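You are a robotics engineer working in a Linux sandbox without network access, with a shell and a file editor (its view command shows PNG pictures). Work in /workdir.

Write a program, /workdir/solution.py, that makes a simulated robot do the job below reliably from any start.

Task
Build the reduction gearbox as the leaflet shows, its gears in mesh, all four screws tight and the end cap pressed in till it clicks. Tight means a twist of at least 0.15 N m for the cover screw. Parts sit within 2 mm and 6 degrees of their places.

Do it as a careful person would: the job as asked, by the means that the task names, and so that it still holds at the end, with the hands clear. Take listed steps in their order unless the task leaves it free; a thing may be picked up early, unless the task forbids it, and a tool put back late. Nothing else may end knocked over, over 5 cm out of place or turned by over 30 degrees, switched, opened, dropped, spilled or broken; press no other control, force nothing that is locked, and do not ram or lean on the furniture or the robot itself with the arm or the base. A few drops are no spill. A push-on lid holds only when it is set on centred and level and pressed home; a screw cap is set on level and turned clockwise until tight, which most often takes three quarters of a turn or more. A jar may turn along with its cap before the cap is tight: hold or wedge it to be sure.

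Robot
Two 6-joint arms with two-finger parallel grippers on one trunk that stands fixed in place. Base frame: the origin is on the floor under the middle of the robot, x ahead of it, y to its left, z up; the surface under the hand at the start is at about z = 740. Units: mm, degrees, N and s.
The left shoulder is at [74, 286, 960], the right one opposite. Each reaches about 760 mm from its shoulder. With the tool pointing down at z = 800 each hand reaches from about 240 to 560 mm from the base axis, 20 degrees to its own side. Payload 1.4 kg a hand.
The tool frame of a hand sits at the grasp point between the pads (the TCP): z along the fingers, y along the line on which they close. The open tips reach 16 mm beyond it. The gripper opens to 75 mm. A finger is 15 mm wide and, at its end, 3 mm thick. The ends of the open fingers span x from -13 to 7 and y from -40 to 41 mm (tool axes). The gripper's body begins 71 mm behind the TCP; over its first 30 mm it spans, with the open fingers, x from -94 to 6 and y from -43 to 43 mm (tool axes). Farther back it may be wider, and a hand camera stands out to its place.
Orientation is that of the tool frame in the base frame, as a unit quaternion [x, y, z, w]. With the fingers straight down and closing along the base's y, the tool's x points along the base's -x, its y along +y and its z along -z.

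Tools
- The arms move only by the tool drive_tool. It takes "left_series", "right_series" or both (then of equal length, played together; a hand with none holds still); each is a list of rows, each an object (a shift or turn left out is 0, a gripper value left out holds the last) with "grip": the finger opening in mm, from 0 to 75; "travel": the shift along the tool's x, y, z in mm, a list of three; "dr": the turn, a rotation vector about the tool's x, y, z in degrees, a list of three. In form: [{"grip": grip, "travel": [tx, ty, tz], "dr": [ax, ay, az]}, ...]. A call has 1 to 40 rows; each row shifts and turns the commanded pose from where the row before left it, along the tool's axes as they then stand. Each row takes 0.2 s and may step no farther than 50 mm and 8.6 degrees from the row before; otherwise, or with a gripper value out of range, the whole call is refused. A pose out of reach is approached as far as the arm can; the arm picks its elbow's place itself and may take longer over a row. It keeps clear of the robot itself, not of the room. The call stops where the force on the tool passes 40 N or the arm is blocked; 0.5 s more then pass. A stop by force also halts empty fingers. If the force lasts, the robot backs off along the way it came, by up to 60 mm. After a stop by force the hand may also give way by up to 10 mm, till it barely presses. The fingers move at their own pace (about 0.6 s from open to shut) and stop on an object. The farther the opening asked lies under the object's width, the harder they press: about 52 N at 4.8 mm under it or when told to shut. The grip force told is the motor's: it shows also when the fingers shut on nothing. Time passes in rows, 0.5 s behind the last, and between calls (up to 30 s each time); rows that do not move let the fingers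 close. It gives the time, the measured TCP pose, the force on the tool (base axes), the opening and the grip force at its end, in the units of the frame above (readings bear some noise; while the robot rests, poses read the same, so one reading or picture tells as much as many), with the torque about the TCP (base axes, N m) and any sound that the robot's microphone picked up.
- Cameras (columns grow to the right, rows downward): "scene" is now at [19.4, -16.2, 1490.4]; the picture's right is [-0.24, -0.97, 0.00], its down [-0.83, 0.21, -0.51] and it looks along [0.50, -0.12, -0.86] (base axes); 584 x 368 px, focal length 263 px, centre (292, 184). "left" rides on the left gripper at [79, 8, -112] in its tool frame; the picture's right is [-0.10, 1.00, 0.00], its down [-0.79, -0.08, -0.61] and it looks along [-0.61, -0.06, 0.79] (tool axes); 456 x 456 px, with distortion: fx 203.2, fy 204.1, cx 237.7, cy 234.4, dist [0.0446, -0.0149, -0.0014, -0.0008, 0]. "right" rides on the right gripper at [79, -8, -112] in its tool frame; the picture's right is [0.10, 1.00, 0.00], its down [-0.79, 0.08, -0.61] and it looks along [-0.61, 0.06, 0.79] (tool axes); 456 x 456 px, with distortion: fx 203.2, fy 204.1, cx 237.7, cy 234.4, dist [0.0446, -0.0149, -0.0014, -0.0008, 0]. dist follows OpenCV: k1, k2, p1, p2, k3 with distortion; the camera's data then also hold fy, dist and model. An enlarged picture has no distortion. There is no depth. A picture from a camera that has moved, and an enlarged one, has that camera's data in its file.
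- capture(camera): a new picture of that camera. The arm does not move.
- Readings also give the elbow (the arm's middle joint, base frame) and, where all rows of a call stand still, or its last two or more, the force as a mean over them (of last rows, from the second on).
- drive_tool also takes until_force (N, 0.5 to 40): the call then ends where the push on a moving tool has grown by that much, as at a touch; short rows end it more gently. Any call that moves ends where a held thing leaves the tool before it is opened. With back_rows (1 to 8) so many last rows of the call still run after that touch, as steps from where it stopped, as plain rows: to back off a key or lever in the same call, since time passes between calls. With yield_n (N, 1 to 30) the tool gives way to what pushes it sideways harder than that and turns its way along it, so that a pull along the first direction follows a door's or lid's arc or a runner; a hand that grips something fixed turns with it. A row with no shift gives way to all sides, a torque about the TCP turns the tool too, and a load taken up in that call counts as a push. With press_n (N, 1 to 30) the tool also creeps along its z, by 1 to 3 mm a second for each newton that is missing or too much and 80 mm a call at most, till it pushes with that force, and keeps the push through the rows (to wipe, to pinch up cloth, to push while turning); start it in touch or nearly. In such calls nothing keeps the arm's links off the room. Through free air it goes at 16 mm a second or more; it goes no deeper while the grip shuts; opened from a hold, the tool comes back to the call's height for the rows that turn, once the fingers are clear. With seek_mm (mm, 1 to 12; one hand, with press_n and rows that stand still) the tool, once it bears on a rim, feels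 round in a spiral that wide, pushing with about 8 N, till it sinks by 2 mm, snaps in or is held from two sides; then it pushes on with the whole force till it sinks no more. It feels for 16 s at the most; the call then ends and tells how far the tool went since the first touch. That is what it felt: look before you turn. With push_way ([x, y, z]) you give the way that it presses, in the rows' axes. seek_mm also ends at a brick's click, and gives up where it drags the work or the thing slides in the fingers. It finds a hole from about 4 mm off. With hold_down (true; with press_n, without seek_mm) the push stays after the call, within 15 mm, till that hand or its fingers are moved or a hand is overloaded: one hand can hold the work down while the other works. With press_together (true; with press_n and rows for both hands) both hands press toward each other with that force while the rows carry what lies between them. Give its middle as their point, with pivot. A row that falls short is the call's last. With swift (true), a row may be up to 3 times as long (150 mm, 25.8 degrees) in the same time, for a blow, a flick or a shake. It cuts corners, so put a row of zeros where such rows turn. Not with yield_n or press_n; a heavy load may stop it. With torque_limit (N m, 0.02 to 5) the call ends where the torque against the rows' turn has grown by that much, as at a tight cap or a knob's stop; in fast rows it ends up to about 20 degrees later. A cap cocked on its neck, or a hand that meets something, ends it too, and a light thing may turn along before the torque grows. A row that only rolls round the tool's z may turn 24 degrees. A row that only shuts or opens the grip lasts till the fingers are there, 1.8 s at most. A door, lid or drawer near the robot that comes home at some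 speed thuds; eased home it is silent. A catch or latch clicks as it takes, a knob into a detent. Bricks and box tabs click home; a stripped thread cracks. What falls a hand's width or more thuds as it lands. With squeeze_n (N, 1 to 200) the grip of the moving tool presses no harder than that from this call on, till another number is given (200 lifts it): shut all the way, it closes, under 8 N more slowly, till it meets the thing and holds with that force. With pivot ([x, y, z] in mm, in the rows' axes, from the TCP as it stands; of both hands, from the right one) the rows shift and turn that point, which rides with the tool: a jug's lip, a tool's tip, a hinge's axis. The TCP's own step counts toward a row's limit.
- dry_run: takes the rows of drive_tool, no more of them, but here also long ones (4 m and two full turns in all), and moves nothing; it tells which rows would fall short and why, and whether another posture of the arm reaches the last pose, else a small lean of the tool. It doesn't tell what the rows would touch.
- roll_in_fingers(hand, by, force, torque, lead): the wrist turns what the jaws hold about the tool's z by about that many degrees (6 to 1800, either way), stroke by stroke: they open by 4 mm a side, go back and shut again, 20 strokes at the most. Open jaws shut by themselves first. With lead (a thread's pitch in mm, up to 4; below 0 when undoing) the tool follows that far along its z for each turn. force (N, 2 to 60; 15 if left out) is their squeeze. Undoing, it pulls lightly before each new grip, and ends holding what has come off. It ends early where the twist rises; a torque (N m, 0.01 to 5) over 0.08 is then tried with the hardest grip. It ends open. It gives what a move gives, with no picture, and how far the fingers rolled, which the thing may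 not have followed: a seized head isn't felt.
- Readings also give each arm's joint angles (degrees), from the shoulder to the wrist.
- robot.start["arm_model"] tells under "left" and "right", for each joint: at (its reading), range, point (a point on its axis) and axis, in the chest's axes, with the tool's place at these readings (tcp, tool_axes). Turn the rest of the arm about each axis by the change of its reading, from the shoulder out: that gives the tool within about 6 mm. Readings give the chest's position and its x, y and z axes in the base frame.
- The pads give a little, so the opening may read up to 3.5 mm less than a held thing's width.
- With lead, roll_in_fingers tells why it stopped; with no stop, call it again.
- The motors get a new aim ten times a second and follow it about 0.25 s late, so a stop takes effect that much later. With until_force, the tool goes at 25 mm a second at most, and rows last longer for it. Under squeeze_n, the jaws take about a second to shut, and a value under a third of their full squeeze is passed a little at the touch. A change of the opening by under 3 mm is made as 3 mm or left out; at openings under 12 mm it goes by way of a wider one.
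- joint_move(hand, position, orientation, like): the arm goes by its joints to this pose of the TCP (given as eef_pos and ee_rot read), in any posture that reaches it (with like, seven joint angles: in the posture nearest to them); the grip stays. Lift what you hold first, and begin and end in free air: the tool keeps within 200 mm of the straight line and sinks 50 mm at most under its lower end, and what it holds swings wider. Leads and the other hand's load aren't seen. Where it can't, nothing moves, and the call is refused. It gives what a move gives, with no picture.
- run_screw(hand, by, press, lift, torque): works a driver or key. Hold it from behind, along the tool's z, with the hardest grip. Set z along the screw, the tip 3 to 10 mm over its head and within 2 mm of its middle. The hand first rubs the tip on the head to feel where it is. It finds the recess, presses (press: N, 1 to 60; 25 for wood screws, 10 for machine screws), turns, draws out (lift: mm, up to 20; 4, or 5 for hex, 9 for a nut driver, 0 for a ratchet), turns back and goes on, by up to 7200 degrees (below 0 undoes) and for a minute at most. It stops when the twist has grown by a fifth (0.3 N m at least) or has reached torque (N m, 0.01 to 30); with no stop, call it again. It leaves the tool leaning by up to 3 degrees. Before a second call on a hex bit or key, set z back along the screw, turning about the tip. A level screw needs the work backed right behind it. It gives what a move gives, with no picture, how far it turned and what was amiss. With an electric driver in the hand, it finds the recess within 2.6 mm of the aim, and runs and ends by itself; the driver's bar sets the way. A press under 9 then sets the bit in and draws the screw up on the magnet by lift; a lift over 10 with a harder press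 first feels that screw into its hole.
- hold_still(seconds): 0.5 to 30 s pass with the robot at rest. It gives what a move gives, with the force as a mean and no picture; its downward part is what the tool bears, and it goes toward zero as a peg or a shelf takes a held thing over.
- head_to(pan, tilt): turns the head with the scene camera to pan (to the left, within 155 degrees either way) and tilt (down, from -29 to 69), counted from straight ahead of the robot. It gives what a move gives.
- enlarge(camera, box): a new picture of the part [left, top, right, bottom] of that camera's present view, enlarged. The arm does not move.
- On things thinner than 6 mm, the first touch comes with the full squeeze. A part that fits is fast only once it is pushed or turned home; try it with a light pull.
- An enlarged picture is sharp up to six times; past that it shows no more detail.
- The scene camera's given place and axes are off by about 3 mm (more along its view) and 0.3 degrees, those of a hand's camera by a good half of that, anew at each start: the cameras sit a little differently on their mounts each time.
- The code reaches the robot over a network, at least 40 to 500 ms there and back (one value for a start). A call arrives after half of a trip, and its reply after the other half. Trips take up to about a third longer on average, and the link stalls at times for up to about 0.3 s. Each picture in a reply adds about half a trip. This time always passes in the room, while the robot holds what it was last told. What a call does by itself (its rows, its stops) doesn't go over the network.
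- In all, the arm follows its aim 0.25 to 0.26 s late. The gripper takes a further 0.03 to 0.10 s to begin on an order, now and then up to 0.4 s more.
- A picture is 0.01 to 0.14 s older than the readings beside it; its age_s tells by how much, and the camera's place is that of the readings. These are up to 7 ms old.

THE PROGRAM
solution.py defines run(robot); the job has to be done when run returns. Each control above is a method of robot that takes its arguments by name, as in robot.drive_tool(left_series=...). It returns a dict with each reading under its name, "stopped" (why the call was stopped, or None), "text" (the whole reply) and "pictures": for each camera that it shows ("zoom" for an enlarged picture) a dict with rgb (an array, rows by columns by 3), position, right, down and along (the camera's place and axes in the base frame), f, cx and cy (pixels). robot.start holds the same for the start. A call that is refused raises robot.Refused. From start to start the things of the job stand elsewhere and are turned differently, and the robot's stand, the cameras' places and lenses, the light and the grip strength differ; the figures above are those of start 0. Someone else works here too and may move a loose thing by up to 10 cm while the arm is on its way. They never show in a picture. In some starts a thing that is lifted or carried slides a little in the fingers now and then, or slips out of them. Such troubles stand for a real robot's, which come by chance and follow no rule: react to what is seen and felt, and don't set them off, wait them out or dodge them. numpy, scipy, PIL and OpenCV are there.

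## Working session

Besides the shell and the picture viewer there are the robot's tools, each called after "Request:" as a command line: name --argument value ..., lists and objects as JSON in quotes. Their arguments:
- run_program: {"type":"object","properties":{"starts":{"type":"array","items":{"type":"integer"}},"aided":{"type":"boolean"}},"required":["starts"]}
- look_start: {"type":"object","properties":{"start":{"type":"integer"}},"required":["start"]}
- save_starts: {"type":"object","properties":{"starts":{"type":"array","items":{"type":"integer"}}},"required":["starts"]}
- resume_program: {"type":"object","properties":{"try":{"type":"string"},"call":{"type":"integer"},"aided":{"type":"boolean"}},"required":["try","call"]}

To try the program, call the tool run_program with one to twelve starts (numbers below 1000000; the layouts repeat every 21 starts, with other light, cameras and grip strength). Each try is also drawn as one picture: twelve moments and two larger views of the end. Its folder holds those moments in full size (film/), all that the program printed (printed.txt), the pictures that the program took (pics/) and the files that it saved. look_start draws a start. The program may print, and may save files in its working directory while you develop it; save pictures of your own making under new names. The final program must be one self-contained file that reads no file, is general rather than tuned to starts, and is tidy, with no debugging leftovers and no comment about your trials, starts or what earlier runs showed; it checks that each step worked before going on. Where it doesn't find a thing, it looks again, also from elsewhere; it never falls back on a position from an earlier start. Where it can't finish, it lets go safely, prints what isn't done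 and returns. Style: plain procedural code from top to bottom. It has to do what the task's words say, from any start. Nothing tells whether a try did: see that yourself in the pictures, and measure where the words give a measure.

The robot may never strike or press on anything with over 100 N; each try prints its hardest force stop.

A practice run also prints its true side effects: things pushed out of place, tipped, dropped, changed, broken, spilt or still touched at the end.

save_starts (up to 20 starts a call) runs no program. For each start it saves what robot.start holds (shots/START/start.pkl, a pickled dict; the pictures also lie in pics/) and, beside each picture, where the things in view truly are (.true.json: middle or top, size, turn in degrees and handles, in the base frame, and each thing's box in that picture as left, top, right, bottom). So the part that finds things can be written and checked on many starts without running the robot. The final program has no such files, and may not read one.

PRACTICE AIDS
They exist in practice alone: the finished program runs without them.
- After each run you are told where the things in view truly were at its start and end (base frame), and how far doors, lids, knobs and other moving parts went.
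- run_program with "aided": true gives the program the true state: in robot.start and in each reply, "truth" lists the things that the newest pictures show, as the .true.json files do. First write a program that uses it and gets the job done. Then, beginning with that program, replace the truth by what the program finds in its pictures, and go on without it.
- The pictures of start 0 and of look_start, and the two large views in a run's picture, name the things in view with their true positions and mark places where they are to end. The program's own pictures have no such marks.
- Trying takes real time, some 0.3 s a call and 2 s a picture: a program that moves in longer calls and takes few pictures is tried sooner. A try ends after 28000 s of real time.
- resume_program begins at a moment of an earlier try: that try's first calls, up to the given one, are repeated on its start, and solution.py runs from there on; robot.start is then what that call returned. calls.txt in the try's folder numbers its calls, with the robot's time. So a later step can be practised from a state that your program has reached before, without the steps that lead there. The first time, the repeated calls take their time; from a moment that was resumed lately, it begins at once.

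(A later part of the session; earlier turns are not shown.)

```bash
cd /workdir && cat src/5_motion.py
```

```text
# ---------------------------------------------------------------- keeping clear

MARGINS = {1: np.inf, 3: 3.0, 6: 1.0, 12: 0.3}   # what it costs a grasp to come so near to something


def built():
    """The kinds and poses of the parts that are in the gearbox so far."""
    return [(kind, state["housing"]["pose"] @ seat) for kind, seat in state["built"]]


def obstacles(*spared):
    """Maps of the heights of everything but some things, as they are and widened by each margin."""
    heights = state["fixtures"].copy()
    things = [(thing["kind"], thing["pose"]) for thing in state["things"] if id(thing) not in map(id, spared)] + built()
    for kind, pose in sorted(things, key=lambda item: not SHAPES[item[0]]["hollows"]):
        for block in SHAPES[kind]["blocks"]:
            points = apply(pose, block_points(block, 3))
            paint(heights, points, points[:, 2].max())
        for hollow in SHAPES[kind]["hollows"]:
            paint(heights, apply(pose, block_points(hollow, 3)), pose[2, 3] + max(hollow[5], 0), lower=True)
    return {margin: cv2.dilate(heights, round_kernel(margin)) for margin in (0, *MARGINS)}


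def clearance(heights, poses, points):
    """For each pose, by how much the points of its frame stay above a map."""
    places = apply(poses, points)
    return (places[..., 2] - look_up(heights, places)).min(-1)


def crowding(maps, poses, points):
    """For each pose, the cost of how near the points of its frame come to other things."""
    cost = np.zeros(poses.shape[:-2])
    near = cost == 0
    for margin, price in sorted(MARGINS.items(), reverse=True):
        near[near] = clearance(maps[margin], poses[near], points) < 0
        cost[near] += price
    return cost


def hand_points(hand):
    """Points on the hand and on what it holds, in the tool frame."""
    points = [both_fingers(opening(hand)), body_points(hand)]
    if state["held"][hand]:
        thing, grasp = state["held"][hand]
        points += [apply(inv(grasp), block_points(block, 8)) for block in SHAPES[thing["kind"]]["blocks"]]
    return np.vstack(points)


def lifted(hand, pose, level):
    """A tool pose brought up to a level, and leaning outward as far as the arm needs to get there."""
    place = np.maximum(pose[:3, 3], [-np.inf, -np.inf, level])
    axis = np.cross(place - arm_base(hand), Z)
    poses = frame(place) @ turn(axis / norm(axis), np.arange(0, 41, 2)) @ frame(axes=pose[:3, :3])
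    return poses[np.minimum(room(hand, poses), 4).argmax()]


def route(hand, goal):
    """Tool poses up, across at the lowest level that clears everything, and down to the goal, with a halt at each corner."""
    start, points = tool(hand), hand_points(hand)
    heights = obstacles(state["held"][hand] and state["held"][hand][0])[12]
    for level in np.arange(BENCH + 40, BENCH + 300, 15):
        ends = np.array([lifted(hand, pose, level) for pose in (start, goal)])
        joints = np.clip(inverse(hand, ends)[0], LIMITS[:, 0] + [0, 0, 18, 0, 0, 0] + 1, LIMITS[:, 1] - 1)
        path = forward(hand, np.linspace(*joints, 50))
        if clearance(heights, path, points).min() > 14 and trunk_room(path).min() > min(0, *trunk_room(ends)) - 5:
            break
    steps = inv(path[:-1]) @ path[1:]
    pace = max(max(norm(six[:3]) / 44, norm(six[3:]) / 7.8) for six in map(untwist, steps))
    path = forward(hand, np.linspace(*joints, int(49 * pace) + 2))
    return [path[0], *path, path[-1], goal]


def travel(hand, goal, grip=None):
    """Takes a hand to a pose in free air, with the other arm out of its way."""
    for other in SIDE:
        if other != hand:
            park(other)
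    state["parked"].discard(hand)
    move(hand, route(hand, goal), grip=grip, step=45)


def park(hand):
    rest = frame([90, 570 * SIDE[hand], 1000]) @ pointing(83 * SIDE[hand], 0)
    for _ in range(3):
        if hand not in state["parked"]:
            drive(hand, route(hand, rest), step=45)
        if norm((rest - tool(hand))[:3, 3]) < 80:
            state["parked"].add(hand)


def viewpoints(hand, target, ranges=(90, 140)):
    """Free tool poses from which the hand camera looks steeply at a point, past the fingers."""
    azimuth = heading(target - arm_base(hand))
    poses = np.array([frame(target) @ pointing(azimuth + aside, tilt) @ frame([-ahead, 0, -far]) for far in ranges
                      for tilt, ahead in ((0, -20), (15, -10), (-20, -20), (30, 10), (45, 35))
                      for aside in (0, 25, -25, 50, -50, 80, -80)])
    return poses[(room(hand, poses) > 10) & (clearance(obstacles()[12], poses, hand_points(hand)) > 25)]


# ---------------------------------------------------------------- calibration

SIGHTINGS = 4   # of the housing, for each arm


def calibrate_camera(hand):
    """Finds where the hand camera sits on the gripper, from the outline of the open fingers."""
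    points, tangents = [], []
    for side in (1, -1):
        corners = (FINGER_EDGE + Y * opening(hand) / 2) * [1, side, 1]
        for a, b in zip(corners, corners[1:]):
            shares = np.linspace(0.12, 0.88, 24) if norm(b - a) > 5 else np.linspace(0.3, 0.7, 4)
            points.append(a + np.outer(shares, b - a))
            tangents.append(np.tile(side * (b - a) / norm(b - a), (len(shares), 1)))
    model = {"points": np.vstack(points), "tangents": np.vstack(tangents), "polarity": -np.ones(len(np.vstack(points)))}
    lens = dict(state["lens"][hand], pose=state["mount"][hand])
    view = dict(zoom(hand, lens, model["points"] * [1, 1.15, 1]), pose=lens["pose"])
    pose, quality = fit(view, model, np.eye(4), (2, 2, 2, 0.12, 0.12, 0.12), reaches=(14, 12, 8, 5, 3, 2.5))
    if quality > 0.5:
        state["mount"][hand] = inv(pose) @ lens["pose"]
    return quality > 0.5


def solve_offsets(sightings):
    """Finds the offsets of the joint readings and the housing's pose that agree best with the
    sightings. Gives how far each sighting is off then, in units of the usual scatter."""
    guess, before = state["housing"]["pose"], np.ravel([state["offsets"][hand] for hand in SIDE])

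    def unpack(numbers):
        return dict(zip(SIDE, numbers[3:].reshape(2, 6))), guess @ twist(np.r_[numbers[:2], 0, 0, 0, numbers[2]])

    def errors(numbers):
        offsets, housing = unpack(numbers)
        misses = [untwist(inv(housing) @ shifted_joints(hand, read, offsets[hand]) @ seen)
                  for hand, read, seen in sightings]
        return np.r_[(np.array(misses) / [1, 1, 1.3, 0.35, 0.35, 0.25]).ravel(), numbers[:3] / [5, 5, 1], numbers[3:] / 1.7]

    solution = least_squares(errors, np.r_[0, 0, 0, before], loss="soft_l1")
    state["offsets"], pose = unpack(solution.x)
    return pose, abs(solution.fun[:-15]).reshape(-1, 6).max(1)


def calibrate_arms():
    """Looks at the housing from several postures of each arm that can get there. Gives its pose."""
    sightings, pose = [], state["housing"]["pose"]
    state["ready"], views = set(), {hand: viewpoints(hand, apply(pose, Z * FLANGE)) for hand in SIDE}
    for hand, poses in views.items():
        if len(poses) < np.clip(max(map(len, views.values())), SIGHTINGS, 12):
            continue
        poses = poses[room(hand, poses) >= min(25, np.sort(room(hand, poses))[-min(len(poses), 8)])]
        joints, order = inverse(hand, poses)[0], [0]
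        while len(order) < SIGHTINGS:
            order.append(norm((joints[:, None] - joints[order]) / [1, 1, 1, 1, 1, 2], axis=2).min(1).argmax())
        for count, index in enumerate(sorted(order, key=lambda k: joints[k, 5])):
            travel(hand, poses[index], grip=75)
            if hand not in state["mounted"] and calibrate_camera(hand):
                state["mounted"].add(hand)
            view = camera_view(hand, surround(SHAPES["housing"], pose, 25 if count else 55))
            guesses = [pose @ frame(Z * rise) @ turn(Z, yaw) for rise in (0, -12, 12) for yaw in (0, -4, 4)]
            seen, _ = match(view, SHAPES["housing"], guesses, 25 if count else 55, (15, 15, 15, 4, 4, 4))
            seen, quality = fit(view, SHAPES["housing"], seen, (15, 15, 15, 4, 4, 4))
            if quality > 0.55:
                sightings.append((hand, read_pose(hand), inv(tool(hand)) @ seen))
                pose, misses = solve_offsets(sightings)
        agreeing = sightings and sum(misses[[seen[0] == hand for seen in sightings]] < 4)
        require(agreeing and agreeing >= SIGHTINGS - 1, "the sightings of the housing disagree")
        state["ready"].add(hand)
    require(state["ready"], "the housing is out of reach")
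    return pose


# ---------------------------------------------------------------- surveying

def head_tiles():
    for hand in SIDE:
        park(hand)
    whole = state["lens"]["scene"]
    return [enlarged("scene", whole, pixels(whole, [x, y, BENCH]), whole["f"] / 950) for x, y in TILES]


def loose(kind):
    """The things of a kind that aren't built in yet, the nearest to the gearbox first."""
    return sorted((thing for thing in state["things"] if thing["kind"] == kind),
                  key=lambda thing: norm((thing["pose"] - state["housing"]["pose"])[:2, 3]))


def wanted():
    """How many parts of each kind are still to be built in."""
    return {kind: count - [other for other, _ in state["built"]].count(kind) for kind, count in COUNTS.items()}


def on_gearbox(thing):
    place = apply(inv(state["housing"]["pose"]), thing["pose"][:3, 3])
    return place[2] > 4 and abs(place[0]) < 94 and abs(place[1]) < 48


def survey(tiles):
    """Maps the bench anew from the head camera's pictures. Parts known to lie on the gearbox are kept,
    and so are those that aren't recognised this time if there is still something in their place."""
    view = stitch([dict(tile, pose=state["head error"] @ tile["pose"]) for tile in tiles])
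    masks, housing = colours(view), state["housing"]
    covered = any(thing["kind"] == "cover" and on_gearbox(thing) for thing in state["things"])
    pose = None if covered else find_slab(view, gearbox_shape())
    if pose is not None:
        housing["pose"] = pose if pose[:3, 0] @ housing["pose"][:3, 0] > 0 else pose @ turn(Z, 180)
    things = [thing for thing in state["things"] if thing is not housing and on_gearbox(thing)] + [housing]
    for kind, pose in [(thing["kind"], thing["pose"]) for thing in things] + built():
        hide_thing(view, kind, pose)
    missing = {kind: count - [thing["kind"] for thing in things].count(kind) for kind, count in wanted().items()}
    pose = find_slab(view, SHAPES["cover"]) if missing["cover"] else None
    if pose is not None:
        things.append({"kind": "cover", "pose": pose})
        hide_thing(view, "cover", pose)
    state["mat"], state["fixtures"] = hide_clutter(view, masks)
    racks = add_fixtures(view, masks, state["fixtures"])
    things += find_loose(view, masks, missing, racks)
    for thing in state["things"]:
        kind = thing["kind"]
        for other in things if thing.get("placed") else ():
            if other["kind"] == kind and norm((middle_of(kind, other["pose"]) - middle_of(kind, thing["pose"]))[:2]) < 12:
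                other.update(thing)
        if kind in COUNTS and [other["kind"] for other in things].count(kind) < wanted()[kind]:
            inside = silhouette(view, SHAPES[kind]["blocks"], thing["pose"])
            if (inside & masks["thing"] & (view["free"] > 0)).sum() > inside.sum() / 2:
                things.append(thing)
    state["things"] = things


def calibrate():
    """Maps the bench, calibrates the arms on the housing, and fits the head camera to them."""
    tiles = head_tiles()
    survey(tiles)
    view = camera_view("scene", surround(SHAPES["housing"], state["housing"]["pose"], 25))
    seen, quality = match(view, SHAPES["housing"], [state["housing"]["pose"]], 15, (20, 20, 20, 3, 3, 3))
    require(quality > 0.5, "the housing isn't found")
    correction = calibrate_arms() @ inv(seen)
    require(norm(apply(correction, seen[:3, 3]) - seen[:3, 3]) < 35, "the housing has been moved")
    state["head error"] = correction @ state["head error"]
    survey(tiles)


def scan(kind):
    """Searches the bench with the hand cameras for parts of a kind that the head camera doesn't see."""
    for hand in sorted(state["ready"], key=lambda hand: (hand == "left") == (kind in ("screw", "cap", "cover"))):
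        for x, y in ((440, 190), (560, 330), (460, 470), (580, 60), (380, 20), (340, 350)):
            missing = wanted()[kind] - len(loose(kind))
            spot = np.array([x, y * SIDE[hand], BENCH])
            poses = viewpoints(hand, spot, ranges=(190, 150))
            if missing <= 0 or not len(poses):
                continue
            travel(hand, poses[0], grip=75)
            view = stitch([camera_view(hand, spot + 150 * np.array([X, -X, Y, -Y]))])
            masks = colours(view)
            view["free"] *= state["mat"]
            for other in [(thing["kind"], thing["pose"]) for thing in state["things"]] + built():
                hide_thing(view, *other)
            racks = add_fixtures(view, masks, state["fixtures"].copy())
            state["things"] += find_loose(view, masks, dict(dict.fromkeys(COUNTS, 0), **{kind: missing}), racks)
    if not loose(kind):
        state["ruled out"] = []


def wake(robot):
    """Takes note of the cameras, and turns the head to the bench."""
    state.update(robot=robot, read=dict(robot.start), heard="", things=[], built=[], parked=set(), daring=0,
                 mounted=set(), ready=set(), housing={"kind": "housing", "pose": standing(500, 0, 90)},
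                 held=dict.fromkeys(SIDE), offsets=dict.fromkeys(SIDE, np.zeros(6)),
                 fixtures=np.full(MAP_SIZE, BENCH + 120, "f4"))
    state["head error"], state["ruled out"] = np.eye(4), []
    state["lens"] = {hand: as_view(robot.start["pictures"][hand]) for hand in SIDE}
    state["mount"] = {hand: inv(read_pose(hand)) @ state["lens"][hand]["pose"] for hand in SIDE}
    call("head_to", pan=0, tilt=58)
    state["lens"]["scene"] = as_view(call("capture", camera="scene")["pictures"]["scene"])
```

```bash
cd /workdir && sed -n 1,260p src/6_grasps.py
```

```text
# ---------------------------------------------------------------- choosing grasps

def hold(width, low, tilt, cost=0.0, at=np.eye(4), depth=2.0):
    """A way to hold a thing: in the frame at, the fingers lean by tilt and reach down to the height low."""
    axes, pad = pointing(0, tilt), np.array([3 * np.clip(tilt / 20, -1, 1), 0, 16 - depth])
    below = min(apply(axes, [[6, 0, 16], [-6, 0, 16]] - pad)[:, 2])
    return {"pose": at @ frame(Z * (low - below)) @ axes @ frame(-pad), "width": width, "cost": cost}


def tumbled_holds(kind, *sites):
    """Ways to hold a shaft that has fallen over, from any side at some sites of (height, width, cost)."""
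    ways = [{"pose": frame(height * Z) @ pointing(0, angle) @ frame(-10 * Z), "width": width, "cost": cost}
            for height, width, cost in sites for angle in range(-180, 180, 6)]
    return [way for way in ways if distance(SHAPES[kind], apply(way["pose"], both_fingers(way["width"] + 3))).min() > 1]


def lying_holds():
    """Ways to take a lying screw square by its head."""
    return [hold(13, -4.7, tilt, 0, frame(20 * Z) @ turn(Y, -78) @ turn(Z, way), 3)
            for tilt in (-33, -27, -15, 0, 15, 28, 36, 43) for way in (0, 180)]


def askew_holds():
    """Ways to take a lying screw at any angle to its axis, round its middle or its head."""
    ways = []
    for skew in np.arange(0.0, 360, 18):
        across, along = abs(np.cos(np.radians(skew))), abs(np.sin(np.radians(skew)))
        for height, width in [(12, min(13 * across + 24 * along, 25))] + [(20, 15)] * int(along < 0.7):
            at = frame(Z * height) @ turn(Y, -78) @ turn(Z, skew)
            ways += [hold(width, -0.5 - 0.21 * height, tilt, across * along, at, 3) for tilt in (-15, 0, 15, 28, 36, 43, 48)]
    return ways


def wall_holds(width, low, depth, places):
    """Ways to pinch a wall of the housing or the cover; a place is (x, y, the wall's heading, cost)."""
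    return [hold(width, low, tilt, cost, turn(Z, half) @ frame([x, y, 0]) @ turn(Z, angle + way), depth)
            for x, y, angle, cost in places for half in (0, 180) for way in (0, 180)
            for tilt in (0, 10, 20, 28, 35, 39, 43, 47)]


TILTS = (0, 10, 20, 28, 35, 42, -12)
HOLDS = {
    "cover": [hold(42, 9, tilt, depth=4) for tilt in TILTS],
    "bearing": [hold(28, 2.5, tilt) for tilt in TILTS + (46, 49)],
    "cap": [hold(34, 4.5, tilt) for tilt in TILTS + (49,)],
    "cluster": [hold(17.1, 38.5, tilt, depth=3) for tilt in TILTS + (50, 58)],
    "output": [hold(11.6, 56, tilt, depth=9) for tilt in TILTS + (50, 57, 64, 70)],
    "screw": [hold(13, 16.5, tilt) for tilt in TILTS] + lying_holds(),
}
HOLDS["pinion"] = HOLDS["output"]
TUMBLED_HOLDS = {"output": tumbled_holds("output", (60, 11.6, 0.5), (15, 62, 3)),
                 "pinion": tumbled_holds("pinion", (60, 11.6, 0.5), (30.5, 35, 3)),
                 "cluster": tumbled_holds("cluster", (30.5, 62, 3))}
SLIDING_HOLDS = {
    "housing": wall_holds(11, 22, 12, [(0, 42.5, 0, 0), (35, 42.5, 0, 1), (-35, 42.5, 0, 1)])
    + wall_holds(14, 22, 12, [(87, 0, 90, 1.5)]),
    "cover": wall_holds(42, 9, 4, [(0, 0, 0, 0), (35, 0, 0, 0.3)])
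    + wall_holds(8.5, 9, 4, [(45 + 17.5 * np.sin(angle), 17.5 * np.cos(angle), -np.degrees(angle), 1)
                             for angle in np.radians(np.arange(0, 181, 15))]),
}
PRESSING_HOLDS = {
    "bearing": [hold(19, 8, tilt) for tilt in TILTS],
    "cocked": [hold(0, 8, tilt, at=frame(3 * np.sign(tilt) * X), depth=0) for tilt in TILTS],
    "cap": [hold(0, 12, tilt) for tilt in TILTS],
}
REGRASP = 2.0   # what it costs to set a thing down and take it up again
RELEASE = 2.5   # the gap that the fingers need to let go of a thing


def blindness(maps, poses):
    """For each tool pose, the cost of something that stands between the hand camera and the fingertips."""
    sights = np.linspace([(0, -8, 12), (0, 8, 12)], [(79, 0, -112)] * 2, 20)[2:].reshape(-1, 3)
    return 4.0 * (clearance(maps[3], poses, sights) < -10)


def poor_sight(kind, poses, in_gearbox):
    """For each tool pose, the cost of a hand camera that hangs too low for a good view of a seat, or looks along a shaft."""
    eye = apply(poses, [(79, 0, -112)])[..., 0, 2] - BENCH - FLANGE
    cost = np.maximum(55 - eye, 0) / 12 + 5 * (kind in SHAFTS) * (poses[..., 2, 0] > 0.4)
    return np.where(poses[..., 2, 0] < -0.7, np.inf, in_gearbox * cost)


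def effort(hand, poses, width, gap, maps):
    """What it costs to have the hand at tool poses with each finger a gap away from the thing."""
    tilt, slant = 180 - lean(poses), abs(poses[..., 2, 1])
    cost = np.where((tilt < 72) & (slant < 0.65) & (hand in state["ready"]), (tilt / 45) ** 2 + 4 * slant ** 2, np.inf)
    for failed in state["shunned"]:
        cost += 2 * (norm((poses - failed)[..., :2, 3], axis=-1) < 30) * (norm((poses - failed)[..., :3, :3], axis=(-2, -1)) < 0.5)
    near = poses[np.isfinite(cost)]
    reach = np.minimum(room(hand, near), room(hand, raised(near, 50)) + 4)
    cost[np.isfinite(cost)] += np.where(reach > 6, np.clip(1 - reach / 40, 0, 1) + (inverse(hand, near)[0][:, 5] / 130) ** 2, np.inf)
    near = poses[np.isfinite(cost)]
    fingers = np.vstack([both_fingers(width + 2 * gap), both_fingers(width + 4)])
    hitting = clearance(maps[12], near, body_points(hand)) < 4
    cost[np.isfinite(cost)] += np.where(hitting, np.inf, crowding(maps, near, fingers) + (gap > RELEASE) * blindness(maps, near))
    return cost


def grasp_costs(kind, poses, gap, maps, ways=None):
    """For each pose of a thing, and each hand's ways to hold it: the least cost, and the grasp for that."""
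    spins = turn(Z, np.arange(0, 360, 180 if SHAPES[kind]["hollows"] else 15))
    costs, grasps = [], []
    for hand in SIDE:
        for way in ways or HOLDS[kind]:
            choice = spins @ way["pose"]
            cost = effort(hand, np.array(poses)[:, None] @ choice, way["width"], gap, maps)
            costs.append(cost.min(1) + way["cost"] / 2)
            grasps.append(choice[cost.argmin(1)])
    return np.transpose(costs), np.swapaxes(grasps, 0, 1)


def ground(maps):
    """For each spot of the map: its place, the free space round it (below zero within things) and how far it is from an arm."""
    free = (state["mat"] & (maps[1] <= BENCH)).astype("u1")
    places = MAP_CORNER - np.indices(MAP_SIZE).transpose(1, 2, 0)
    space = cv2.distanceTransform(free, cv2.DIST_L2, 5) - cv2.distanceTransform(1 - free, cv2.DIST_L2, 5)
    return places, space, np.min([norm(places - arm_base(hand)[:2], axis=2) for hand in state["ready"]], 0)


def stage_poses(thing, maps):
    """Poses on free spots of the mat in which a thing can be set down: upright or as it has lain, and a shaft
    that lies head down also halfway up."""
    kind, leaning = thing["kind"], lean(thing["pose"])
    places, space, far = ground(maps)
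    merit = np.where((space > 32) & (far > 270) & (far < 560), np.minimum(space, 75) - abs(far - 380) / 5, -np.inf)
    if kind == "cover":
        turns = [(0, azimuth) for azimuth in np.arange(0.0, 180, 15)]
    else:
        leans = [leaning] * int(leaning > 30) + [*RESTING_LEANS[kind][:1]] * int(kind in SHAFTS and leaning > 95)
        turns = [(angle, azimuth) for angle in leans for azimuth in np.arange(0.0, 360, 30)]
        turns += [(0, 0)] * (kind != "screw" or not turns)
    poses = []
    while np.isfinite(merit.max()) and len(poses) < 12 * len(turns):
        spot = places[np.unravel_index(merit.argmax(), MAP_SIZE)]
        merit[norm(places - spot, axis=2) < 70] = -np.inf
        for pose in (resting(kind, spot, *angles) for angles in turns):
            points = apply(pose, SHAPES[kind]["points"])
            if look_up(state["mat"], points).all() and look_up(maps[12], points).max() <= BENCH:
                poses.append(pose)
    return poses


def plan_carry(thing, targets, maps):
    """The first carry on the cheapest way to bring a thing to one of some targets, with up to two stops on the bench."""
    kind = thing["kind"]
    ways = HOLDS[kind] + (TUMBLED_HOLDS.get(kind, []) if lean(thing["pose"]) > 30 else [])
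    (wide,), (wide_grasps,) = grasp_costs(kind, [thing["pose"]], 6, maps, ways)
    (tight,), (tight_grasps,) = grasp_costs(kind, [thing["pose"]], 3, maps, ways)
    taking = np.minimum(wide, tight + 1.5)
    goals, onward = targets, [0.0] * len(targets)
    putting, releases = grasp_costs(kind, goals, RELEASE, maps, ways)
    putting += poor_sight(kind, np.array(goals)[:, None] @ releases, goals[0][2, 3] > BENCH + 10)
    stages = stage_poses(thing, maps) if (taking + putting).min() > taking.min() + putting.min() + REGRASP else []
    if stages:
        costs, grasps = grasp_costs(kind, stages, 6, maps, ways)
        last = REGRASP + (costs + putting.min(0)).min(1)
        onward += list(np.minimum(last, REGRASP + ((costs[:, None] + costs).min(2) + last).min(1)))
        goals, putting, releases = goals + stages, np.vstack([putting, costs]), np.vstack([releases, grasps])
    total = taking + putting + np.array(onward)[:, None]
    goal, k = np.unravel_index(total.argmin(), total.shape)
    grasp, gap = (wide_grasps[k], 6) if wide[k] <= taking[k] else (tight_grasps[k], 3)
    return {"cost": total.min(), "thing": thing, "hand": list(SIDE)[k // len(ways)], "grasp": grasp, "gap": gap,
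            "width": ways[k % len(ways)]["width"], "final": goal < len(targets),
            "target": goals[goal] @ releases[goal, k] @ inv(grasp)}


def plan_snatch(thing, maps):
    """A carry to open ground for a lying screw that the fingers can take only askew, so that it may turn in them."""
    pose = thing["pose"] = resting("screw", middle_of("screw", thing["pose"]), 78, heading(thing["pose"][:3, 2]))
    stages, plans = np.reshape(stage_poses(thing, maps), (-1, 4, 4)), [{"cost": np.inf}]
    for hand in SIDE:
        for way in askew_holds():
            taking = effort(hand, pose @ way["pose"][None], way["width"], 4, maps)[0] + way["cost"] + 2 * REGRASP
            if np.isfinite(taking) and len(stages):
                total = taking + effort(hand, stages @ way["pose"], way["width"], 6, maps) + np.arange(len(stages)) / 50
                plans.append({"cost": total.min(), "thing": thing, "hand": hand, "grasp": way["pose"], "gap": 4, "askew": True,
                              "width": way["width"], "final": False, "target": stages[total.argmin()]})
    return min(plans, key=lambda plan: plan["cost"])


def rake_spot(kind, pose):
    """The top of a flat thing where a fingertip gets hold of it: a screw's head, else the middle."""
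    return np.r_[apply(pose, 20 * Z * (kind == "screw"))[:2], top_of(kind, pose)]


def detours(space, far):
    """For each spot of the map, how far a flat thing has to go from there, round obstacles, to be in easy reach."""
    toll = np.where(space > 19, 1, 6).astype("f4")[::4, ::4]
    way = np.where(far > 600, 1e4, 0).astype("f4")[::4, ::4]
    for _ in range(100):
        way = np.min([way, cv2.erode(way, round_kernel(1)) + 4 * toll, cv2.erode(way, None) + 5.7 * toll], 0)
    return cv2.resize(way, MAP_SIZE[::-1])


def plan_rake(thing, maps):
    """A stroke of the closed fingertips that draws a flat thing to open ground or toward an arm.
    The hand reaches farthest when it is rolled on its side."""
    kind, spot, plans = thing["kind"], rake_spot(thing["kind"], thing["pose"]), [{"cost": np.inf}]
    _, space, far = ground(maps)
    strokes = np.vstack([length * turn(Z, np.arange(0, 360, 15))[:, :3, 0] for length in range(20, 61, 5)])
    lanes = middle_of(kind, thing["pose"]) + strokes[:, None] * np.linspace(0, 1, 12)[:, None]
    widths = look_up(space, lanes)
    merit = np.minimum(widths, 30) - 1.5 * look_up(detours(space, far), lanes)
    gain = (merit[:, -1] - merit[:, 0]) * (widths.min(1) >= min(widths[0, 0] - 1, 19)) - norm(strokes, axis=1) / 20
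    choices = (-20, 15, 30, 42, 50, 55), (0, 70, -70, 100, -100), range(-60, 61, 20), (2, 7)[:1 + (kind == "screw")]
    tilts, rolls, asides, behinds = np.reshape(np.meshgrid(*choices), (4, -1))
    for stroke in strokes[np.argsort(-gain)[:(gain > 5).sum()]][:24]:
        for hand in state["ready"]:
            axes = pointing(heading(spot - arm_base(hand)) + asides, tilts) @ turn(Z, rolls)
            corners = apply(axes, [(x, y, 16) for x in (-6, 6) for y in (-1, 1)])
            tips = corners[np.arange(len(axes)), corners[..., 2].argmin(1)]
            touches = frame(-tips - np.outer(behinds, stroke / norm(stroke))) @ axes
            poses = frame(spot + np.array([25 * Z, 2 * Z, 2 * Z + stroke / 2, 2 * Z + stroke]))[:, None] @ touches
            cost = 8 + (tilts / 45) ** 2 + abs(rolls) / 100 + abs(asides) / 200 - (behinds > 2)
            cost += crowding(maps, poses, both_fingers(0)).max(0) / 4 + blindness(maps, poses[1])
            cost[(room(hand, poses).min(0) < 3) | (clearance(maps[6], poses, body_points(hand)).min(0) < 3)] = np.inf
            plans.append({"cost": cost.min(), "thing": thing, "hand": hand, "touch": touches[cost.argmin()], "stroke": stroke})
        if any(np.isfinite(plan["cost"]) for plan in plans):
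            break
    return min(plans, key=lambda plan: plan["cost"])


def plan_slide(thing, unfitness, parts):
    """The cheapest straight slide of the housing or the cover to a place that is fit for the work. Movable
    parts are in its way if it would meet them, or if the housing would end between them and the arms."""
    kind, slab = thing["kind"], SHAPES[thing["kind"]]["blocks"][0][:5]
    maps, rim = obstacles(thing, *parts), outline(*slab, 1, 8)[0]
    steps = np.mgrid[-280:41:20, -240:241:20, -75:76:15].reshape(3, -1).T[:, None] * np.linspace(0, 1, 11)[:, None]
    paths = frame(steps * [1, 1, 0]) @ thing["pose"] @ turn(Z, steps[..., 2])
    cost = 2 * norm(steps[:, -1] / [100, 100, 60], axis=1) + crowding(maps, paths[:, 1:], rim).max(1)
    for margin, price in ((8, np.inf), (20, 1), (35, 1)):
        cost[~look_up(cv2.erode(state["mat"].astype("u1"), round_kernel(margin)), apply(paths[:, -1], rim)).all(1)] += price
    cost[np.isfinite(cost)] += unfitness(paths[np.isfinite(cost), -1], maps)
    in_way = np.zeros((len(paths), len(parts)), bool)
    for k, part in enumerate(parts):
        spot, size = middle_of(part["kind"], part["pose"]), max(block[2] for block in SHAPES[part["kind"]]["blocks"])
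        in_way[:, k] = (block_distance(apply(inv(paths), [spot]), slab + (-99, 99)) < size + 14).any((1, 2))
        back = min(((arm_base(hand) - spot) * [1, 1, 0] for hand in SIDE), key=norm)
        if kind == "housing" and norm(back) > 500:
            lane = spot + np.outer([40, 80, 120], back / norm(back))
            in_way[:, k] |= (block_distance(apply(inv(paths[:, -1]), lane), slab + (-99, 99)) < 15).any(1)
    cost += REGRASP * in_way.sum(1)
    cheapest, plans = np.argsort(cost)[:150], [{"cost": np.inf}]
    for hand in SIDE:
        ways = SLIDING_HOLDS[kind]
        starting = np.array([effort(hand, thing["pose"] @ way["pose"][None], way["width"], 6, maps)[0] + way["cost"] for way in ways])
        for way in (ways[k] for k in np.argsort(starting)[:25] if np.isfinite(starting[k])):
            total = cost[cheapest] + way["cost"] + 2 * effort(hand, paths[cheapest, ::2] @ way["pose"], way["width"], 6, maps).max(1)
            k = cheapest[total.argmin()]
            plans.append({"cost": total.min(), "thing": thing, "hand": hand, "grasp": way["pose"], "gap": 6,
                          "width": way["width"], "path": paths[k], "in way": [parts[n] for n in np.flatnonzero(in_way[k])]})
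    return min(plans, key=lambda plan: plan["cost"])


# ---------------------------------------------------------------- looking with the hand camera

def holding(hand):
    """The kind of the thing in a hand, and its pose."""
```

```bash
cd /workdir && sed -n 260,500p src/6_grasps.py
```

```text
    """The kind of the thing in a hand, and its pose."""
    thing, grasp = state["held"][hand]
    return thing["kind"], tool(hand) @ inv(grasp)


def look(camera, model, poses, span, spread, before=(), least=0.45, **scene):
    """Where a camera finds a thing that is expected at one of some poses behind others, or None."""
    view = dict(camera_view(camera, surround(model, poses[0], np.max(span) + 6)), **scene)
    for other in before:
        hide_thing(view, *other)
    pose, quality = recognise(view, model, poses, span, spread)
    return pose if quality > least else None


def look_in_hand(hand):
    """Measures how the thing sits in the fingers; it may have slid or swung between the pads.
    A screw that is seen along its axis shows only where its head is."""
    require(opening(hand) > 6, "the part has slipped out of the fingers")
    thing, grasp = state["held"][hand]
    model, pad, eye = SHAPES[thing["kind"]], frame(12 * Z), (grasp @ state["mount"][hand])[:3, 3]
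    spread = (2, 2, 2, 3, 3, 1.5 if model["hollows"] else 0.01)
    near = [(x, 0, 0, 0, 0, 0) for x in (0, -3, 3)]
    far = [(x, 0, z, 0, swing, 0) for x in (0, -4, 4) for z in (0, -4, 4, 8) for swing in (0, -5, 5, -10, 10, -17, 17)]
    if thing["kind"] == "screw" and norm(eye[:2]) < 0.4 * eye[2]:
        spread, far = (2, 2, 0.1, 0.1, 0.1, 0.01), [(x, 0, 0, 0, 0, 0) for x in (-1.5, 1.5, 5)]
    for slips in (near, far):
        guesses = [tool(hand) @ pad @ twist(slip) @ inv(grasp @ pad) for slip in slips]
        seen = look(hand, model, guesses, (1, 2.5), spread, least=0.5)
        if seen is not None:
            state["held"][hand] = thing, inv(seen) @ tool(hand)
            return
    raise Trouble("the part doesn't sit in the fingers as it should")


def look_at_gearbox(hand, span, *before):
    """The housing's pose as a hand camera sees it now, past some things and what the hand holds."""
    before += (holding(hand),) if state["held"][hand] else ()
    ahead = (tool(hand) @ state["mount"][hand])[:3, 2] * [1, 1, 0]
    guesses = [frame(share * span * ahead) @ state["housing"]["pose"] for share in (0, -0.4, 0.4)]
    seen = look(hand, gearbox_shape(), guesses, span, (6, 6, 5, 0.7, 0.7, 2), before, least=0.5)
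    require(seen is not None, "the gearbox isn't seen where it was")
    state["housing"]["pose"] = standing(*apply(seen, Z * FLANGE)[:2], heading(seen[:3, 0]))
    return seen


# ---------------------------------------------------------------- moving things on the bench

def top_of(kind, pose):
    return max(apply(pose, block_points(block, 3))[:, 2].max() for block in SHAPES[kind]["blocks"])


def forget(thing):
    state["things"] = [other for other in state["things"] if other is not thing]


def locate(hand, thing, pose, span, doubt):
    """Where the hand camera finds a resting thing within span mm of a pose. One that leans may also point
    up to doubt degrees another way, and where that is any way, a shaft may also lean otherwise or stand."""
    kind, middle = thing["kind"], middle_of(thing["kind"], pose)
    doubt = min(doubt, 8) if on_gearbox(thing) else doubt
    turns = sorted(range(-doubt, doubt + 1, 8), key=abs) if lean(pose) > 12 else [0]
    guesses = [frame(middle) @ turn(Z, angle) @ frame(-middle) @ pose for angle in turns]
    if kind in SHAFTS and doubt > 90:
        guesses += [standing(*middle[:2], heading(pose[:3, 1]) - 90)] + resting_poses(kind, middle) * (len(turns) > 1)
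    least, spread = 0.38 if lean(pose) > 12 else 0.45, rest_spread(kind, pose, height=4)
    for reach in (span, span + 12):
        seen = look(hand, SHAPES[kind], guesses, reach, spread, least=least, heights=obstacles(thing)[0])
        if seen is not None:
            return seen
        call("hold_still", seconds=1)
    if kind != "housing":
        state["ruled out"].append((kind, thing["pose"]))
        forget(thing)
    raise Trouble(f"the {kind} isn't where it was")


def note(thing, seen):
    """Enters a thing in the map as a hand camera has seen it; small shifts are put down to the arm."""
    shift = middle_of(thing["kind"], thing["pose"]) - middle_of(thing["kind"], seen)
    thing["pose"] = frame(shift if norm(shift[:2]) < 7 else shift * Z) @ seen


def pick(plan):
    """Finds a thing with the hand camera and grasps it. Tells whether it did: a thing that is found
    to lie otherwise than planned for is only noted."""
    hand, thing, grasp = plan["hand"], plan["thing"], plan["grasp"]
    kind, pose = thing["kind"], thing["pose"]
    above = top_of(kind, pose) - apply(pose @ grasp, both_fingers(0))[:, 2].min()
    travel(hand, raised(pose @ grasp, above + 35), grip=plan["width"] + 2 * plan["gap"])
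    for span, doubt in ((24, 176), (6, 8), (4, 0), (4, 0)):
        pose = locate(hand, thing, pose, span, doubt)
        change = untwist(inv(thing["pose"]) @ pose)
        if norm(change[:3]) > 22 or norm(change[3:]) > 12:
            note(thing, pose)
            return False
        goal = raised(pose @ grasp, above + 6)
        if span < 24 and norm((goal - tool(hand))[:2, 3]) < 1.2:
            break
        move(hand, [goal])
    move(hand, [pose @ grasp], step=10)
    set_grip(hand, 0)
    centring = frame(Y * (inv(tool(hand)) @ pose @ grasp)[1, 3])
    state["held"][hand] = thing, inv(pose) @ tool(hand) @ centring
    if opening(hand) < 5 or abs(opening(hand) - plan["width"] + 1) > 3 and "askew" not in plan:
        let_go(hand, plan["gap"], above + 20)
        raise Trouble(f"the fingers have missed the {kind}")
    return True


def let_go(hand, gap, rise):
    """Opens the fingers by a gap on each side and lifts the hand away."""
    state["held"][hand][0]["pose"], state["held"][hand] = holding(hand)[1], None
    set_grip(hand, opening(hand) + 1.2 + 2 * gap)
    move(hand, [raised(tool(hand), rise)], step=15)


def set_down(hand, target, square=True):
    """Sets the held thing down on the bench; if it was grasped square, after a look at how it sits."""
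    travel(hand, raised(target @ state["held"][hand][1], 14))
    if square:
        with suppress(Trouble):
            look_in_hand(hand)
    thing, grasp = state["held"][hand]
    move(hand, [raised(target @ grasp, 5)], step=8)
    move(hand, [raised(target @ grasp, -1.5)], step=3)
    let_go(hand, 5, top_of(thing["kind"], target) - BENCH + 10)
    thing.update(pose=target, placed=True)


def put_away(hand):
    """Sets the held thing down on the nearest free spot that suits the way it is held."""
    thing, grasp = state["held"][hand]
    maps = obstacles(thing)
    spins = turn(Z, np.arange(0, 360, 360 if SHAPES[thing["kind"]]["hollows"] else 15))
    poses = (np.array(stage_poses(thing, maps)).reshape(-1, 1, 4, 4) @ spins).reshape(-1, 4, 4)
    cost = effort(hand, poses @ grasp, opening(hand), 6, maps) + norm((poses - tool(hand))[:, :2, 3], axis=1) / 200
    set_down(hand, poses[cost.argmin()] if np.isfinite(cost).any() else thing["pose"])


def rake(plan):
    """Sets the closed fingertips on a flat thing with a light push and draws it along."""
    hand, thing, stroke = plan["hand"], plan["thing"], frame(plan["stroke"])
    kind, pose = thing["kind"], thing["pose"]
    travel(hand, raised(frame(rake_spot(kind, pose)) @ plan["touch"], 25), grip=0)
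    for span, doubt, height in ((24, 176, 10), (6, 8, 6), (4, 8, 3)):
        pose = locate(hand, thing, pose, span, doubt)
        touch = frame(rake_spot(kind, pose)) @ plan["touch"]
        move(hand, [raised(touch, height)], step=10)
    commands = [straining(hand, raised(aim, -2), np.r_[-2 * Z, 0, 0, 0]) for aim in (touch, stroke @ touch)]
    move(hand, [raised(touch, -2), *commands, raised(stroke @ touch, 20)], step=4, start=raised(touch, height))
    move(hand, [lifted(hand, stroke @ touch, BENCH + 110)])
    note(thing, locate(hand, thing, frame(plan["stroke"] / 2) @ pose, 40, 176))


def plan_fetch(things, targets):
    """The best first move to bring one of some things to one of the targets."""
    plans = []
    for thing in things:
        plans.append(plan_carry(thing, targets, obstacles(thing)))
        if plans[-1]["cost"] < 3:
            break
    for thing in things if min(plan["cost"] for plan in plans) > 7 else ():
        if thing["kind"] == "screw" and lean(thing["pose"]) > 45:
            plans.append(plan_snatch(thing, obstacles(thing)))
        if top_of(thing["kind"], thing["pose"]) < BENCH + 17:
            plans.append(plan_rake(thing, obstacles(thing)))
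    return min(plans, key=lambda plan: plan["cost"])


def fetch(things, targets):
    """Takes up one of some things so that the hand can bring it to one of the targets. Where no one
    grasp will do, it moves the thing to a better spot first and takes it up anew. Gives the last plan."""
    for _ in range(8):
        plan = plan_fetch(things, targets)
        if np.isinf(plan["cost"]):
            forget(things[0])
            state["daring"] += 3
            raise Trouble(f"the {things[0]['kind']} can't be grasped where it lies")
        if "stroke" in plan:
            rake(plan)
        elif pick(plan):
            if plan["final"]:
                return plan
            set_down(plan["hand"], plan["target"], "askew" not in plan)
        things = [plan["thing"]]
    raise Trouble(f"the {things[0]['kind']} can't be brought to its place")


def slide(plan):
    """Pinches the housing or the cover and drags it along a path, with a level force that grows as needed."""
    hand, thing = plan["hand"], plan["thing"]
    pick(plan)
    command = aim = tool(hand)
    goal = plan["path"][-1] @ inv(thing["pose"]) @ command
    load, level = np.zeros(6), [0, 1, 5]
    for _ in range(40):
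        here = tool(hand)
        left, lag = (np.r_[(pose - here)[:2, 3], untwist(pose @ inv(here))[5]] for pose in (goal, aim))
        if norm(left / [6, 6, 3]) < 1 or norm(load[:2]) > 32 or abs(load[5]) > 2.6:
            break
        give = jacobian(hand, here)[:, level]
        load[level] += np.linalg.solve(give.T / np.degrees(STIFFNESS) @ give, lag * [0.001, 0.001, np.radians(1)])
        left *= max(0, 1 - 1 / norm(left / [18, 18, 7]))
        aim = frame([-left[0], -left[1], 0]) @ frame(goal[:3, 3], (turn(Z, -left[2]) @ goal)[:3, :3])
        command, start = straining(hand, aim, load), command
        if drive(hand, [command], step=12, rest=1, start=start)["stopped"]:
            command = tool(hand)
            break
    drive(hand, [tool(hand)], step=12, rest=2, start=command)
    let_go(hand, 6, 45)
    thing["pose"] = standing(*thing["pose"][:2, 3], heading(thing["pose"][:3, 0]))


def relocate(thing, unfitness):
    """Slides the housing or the cover to a better place if that pays, after clearing its way. Tells whether it did."""
    movable = [other for other in state["things"] if not SHAPES[other["kind"]]["hollows"]]
    for _ in range(12):
        present = unfitness(thing["pose"][None], obstacles(thing))[0]
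        plan = plan_slide(thing, unfitness, movable) if present > 4 else {"cost": np.inf}
        if plan["cost"] + 1 >= present:
            break
        if not plan["in way"]:
            slide(plan)
            return True
        part = max(plan["in way"], key=lambda part: top_of(part["kind"], part["pose"]))
        maps = obstacles(part)
        for heights in maps.values():
            paint(heights, apply(plan["path"], outline(0, 0, 115, 70, 30, 0, 20)[0]).reshape(-1, 3), BENCH + 60)
        targets = stage_poses(part, maps)
        if targets and np.isfinite(plan_fetch([part], targets)["cost"]):
            carry = fetch([part], targets)
            set_down(carry["hand"], carry["target"])
        else:
            movable = [other for other in movable if other is not part]
    return False
```

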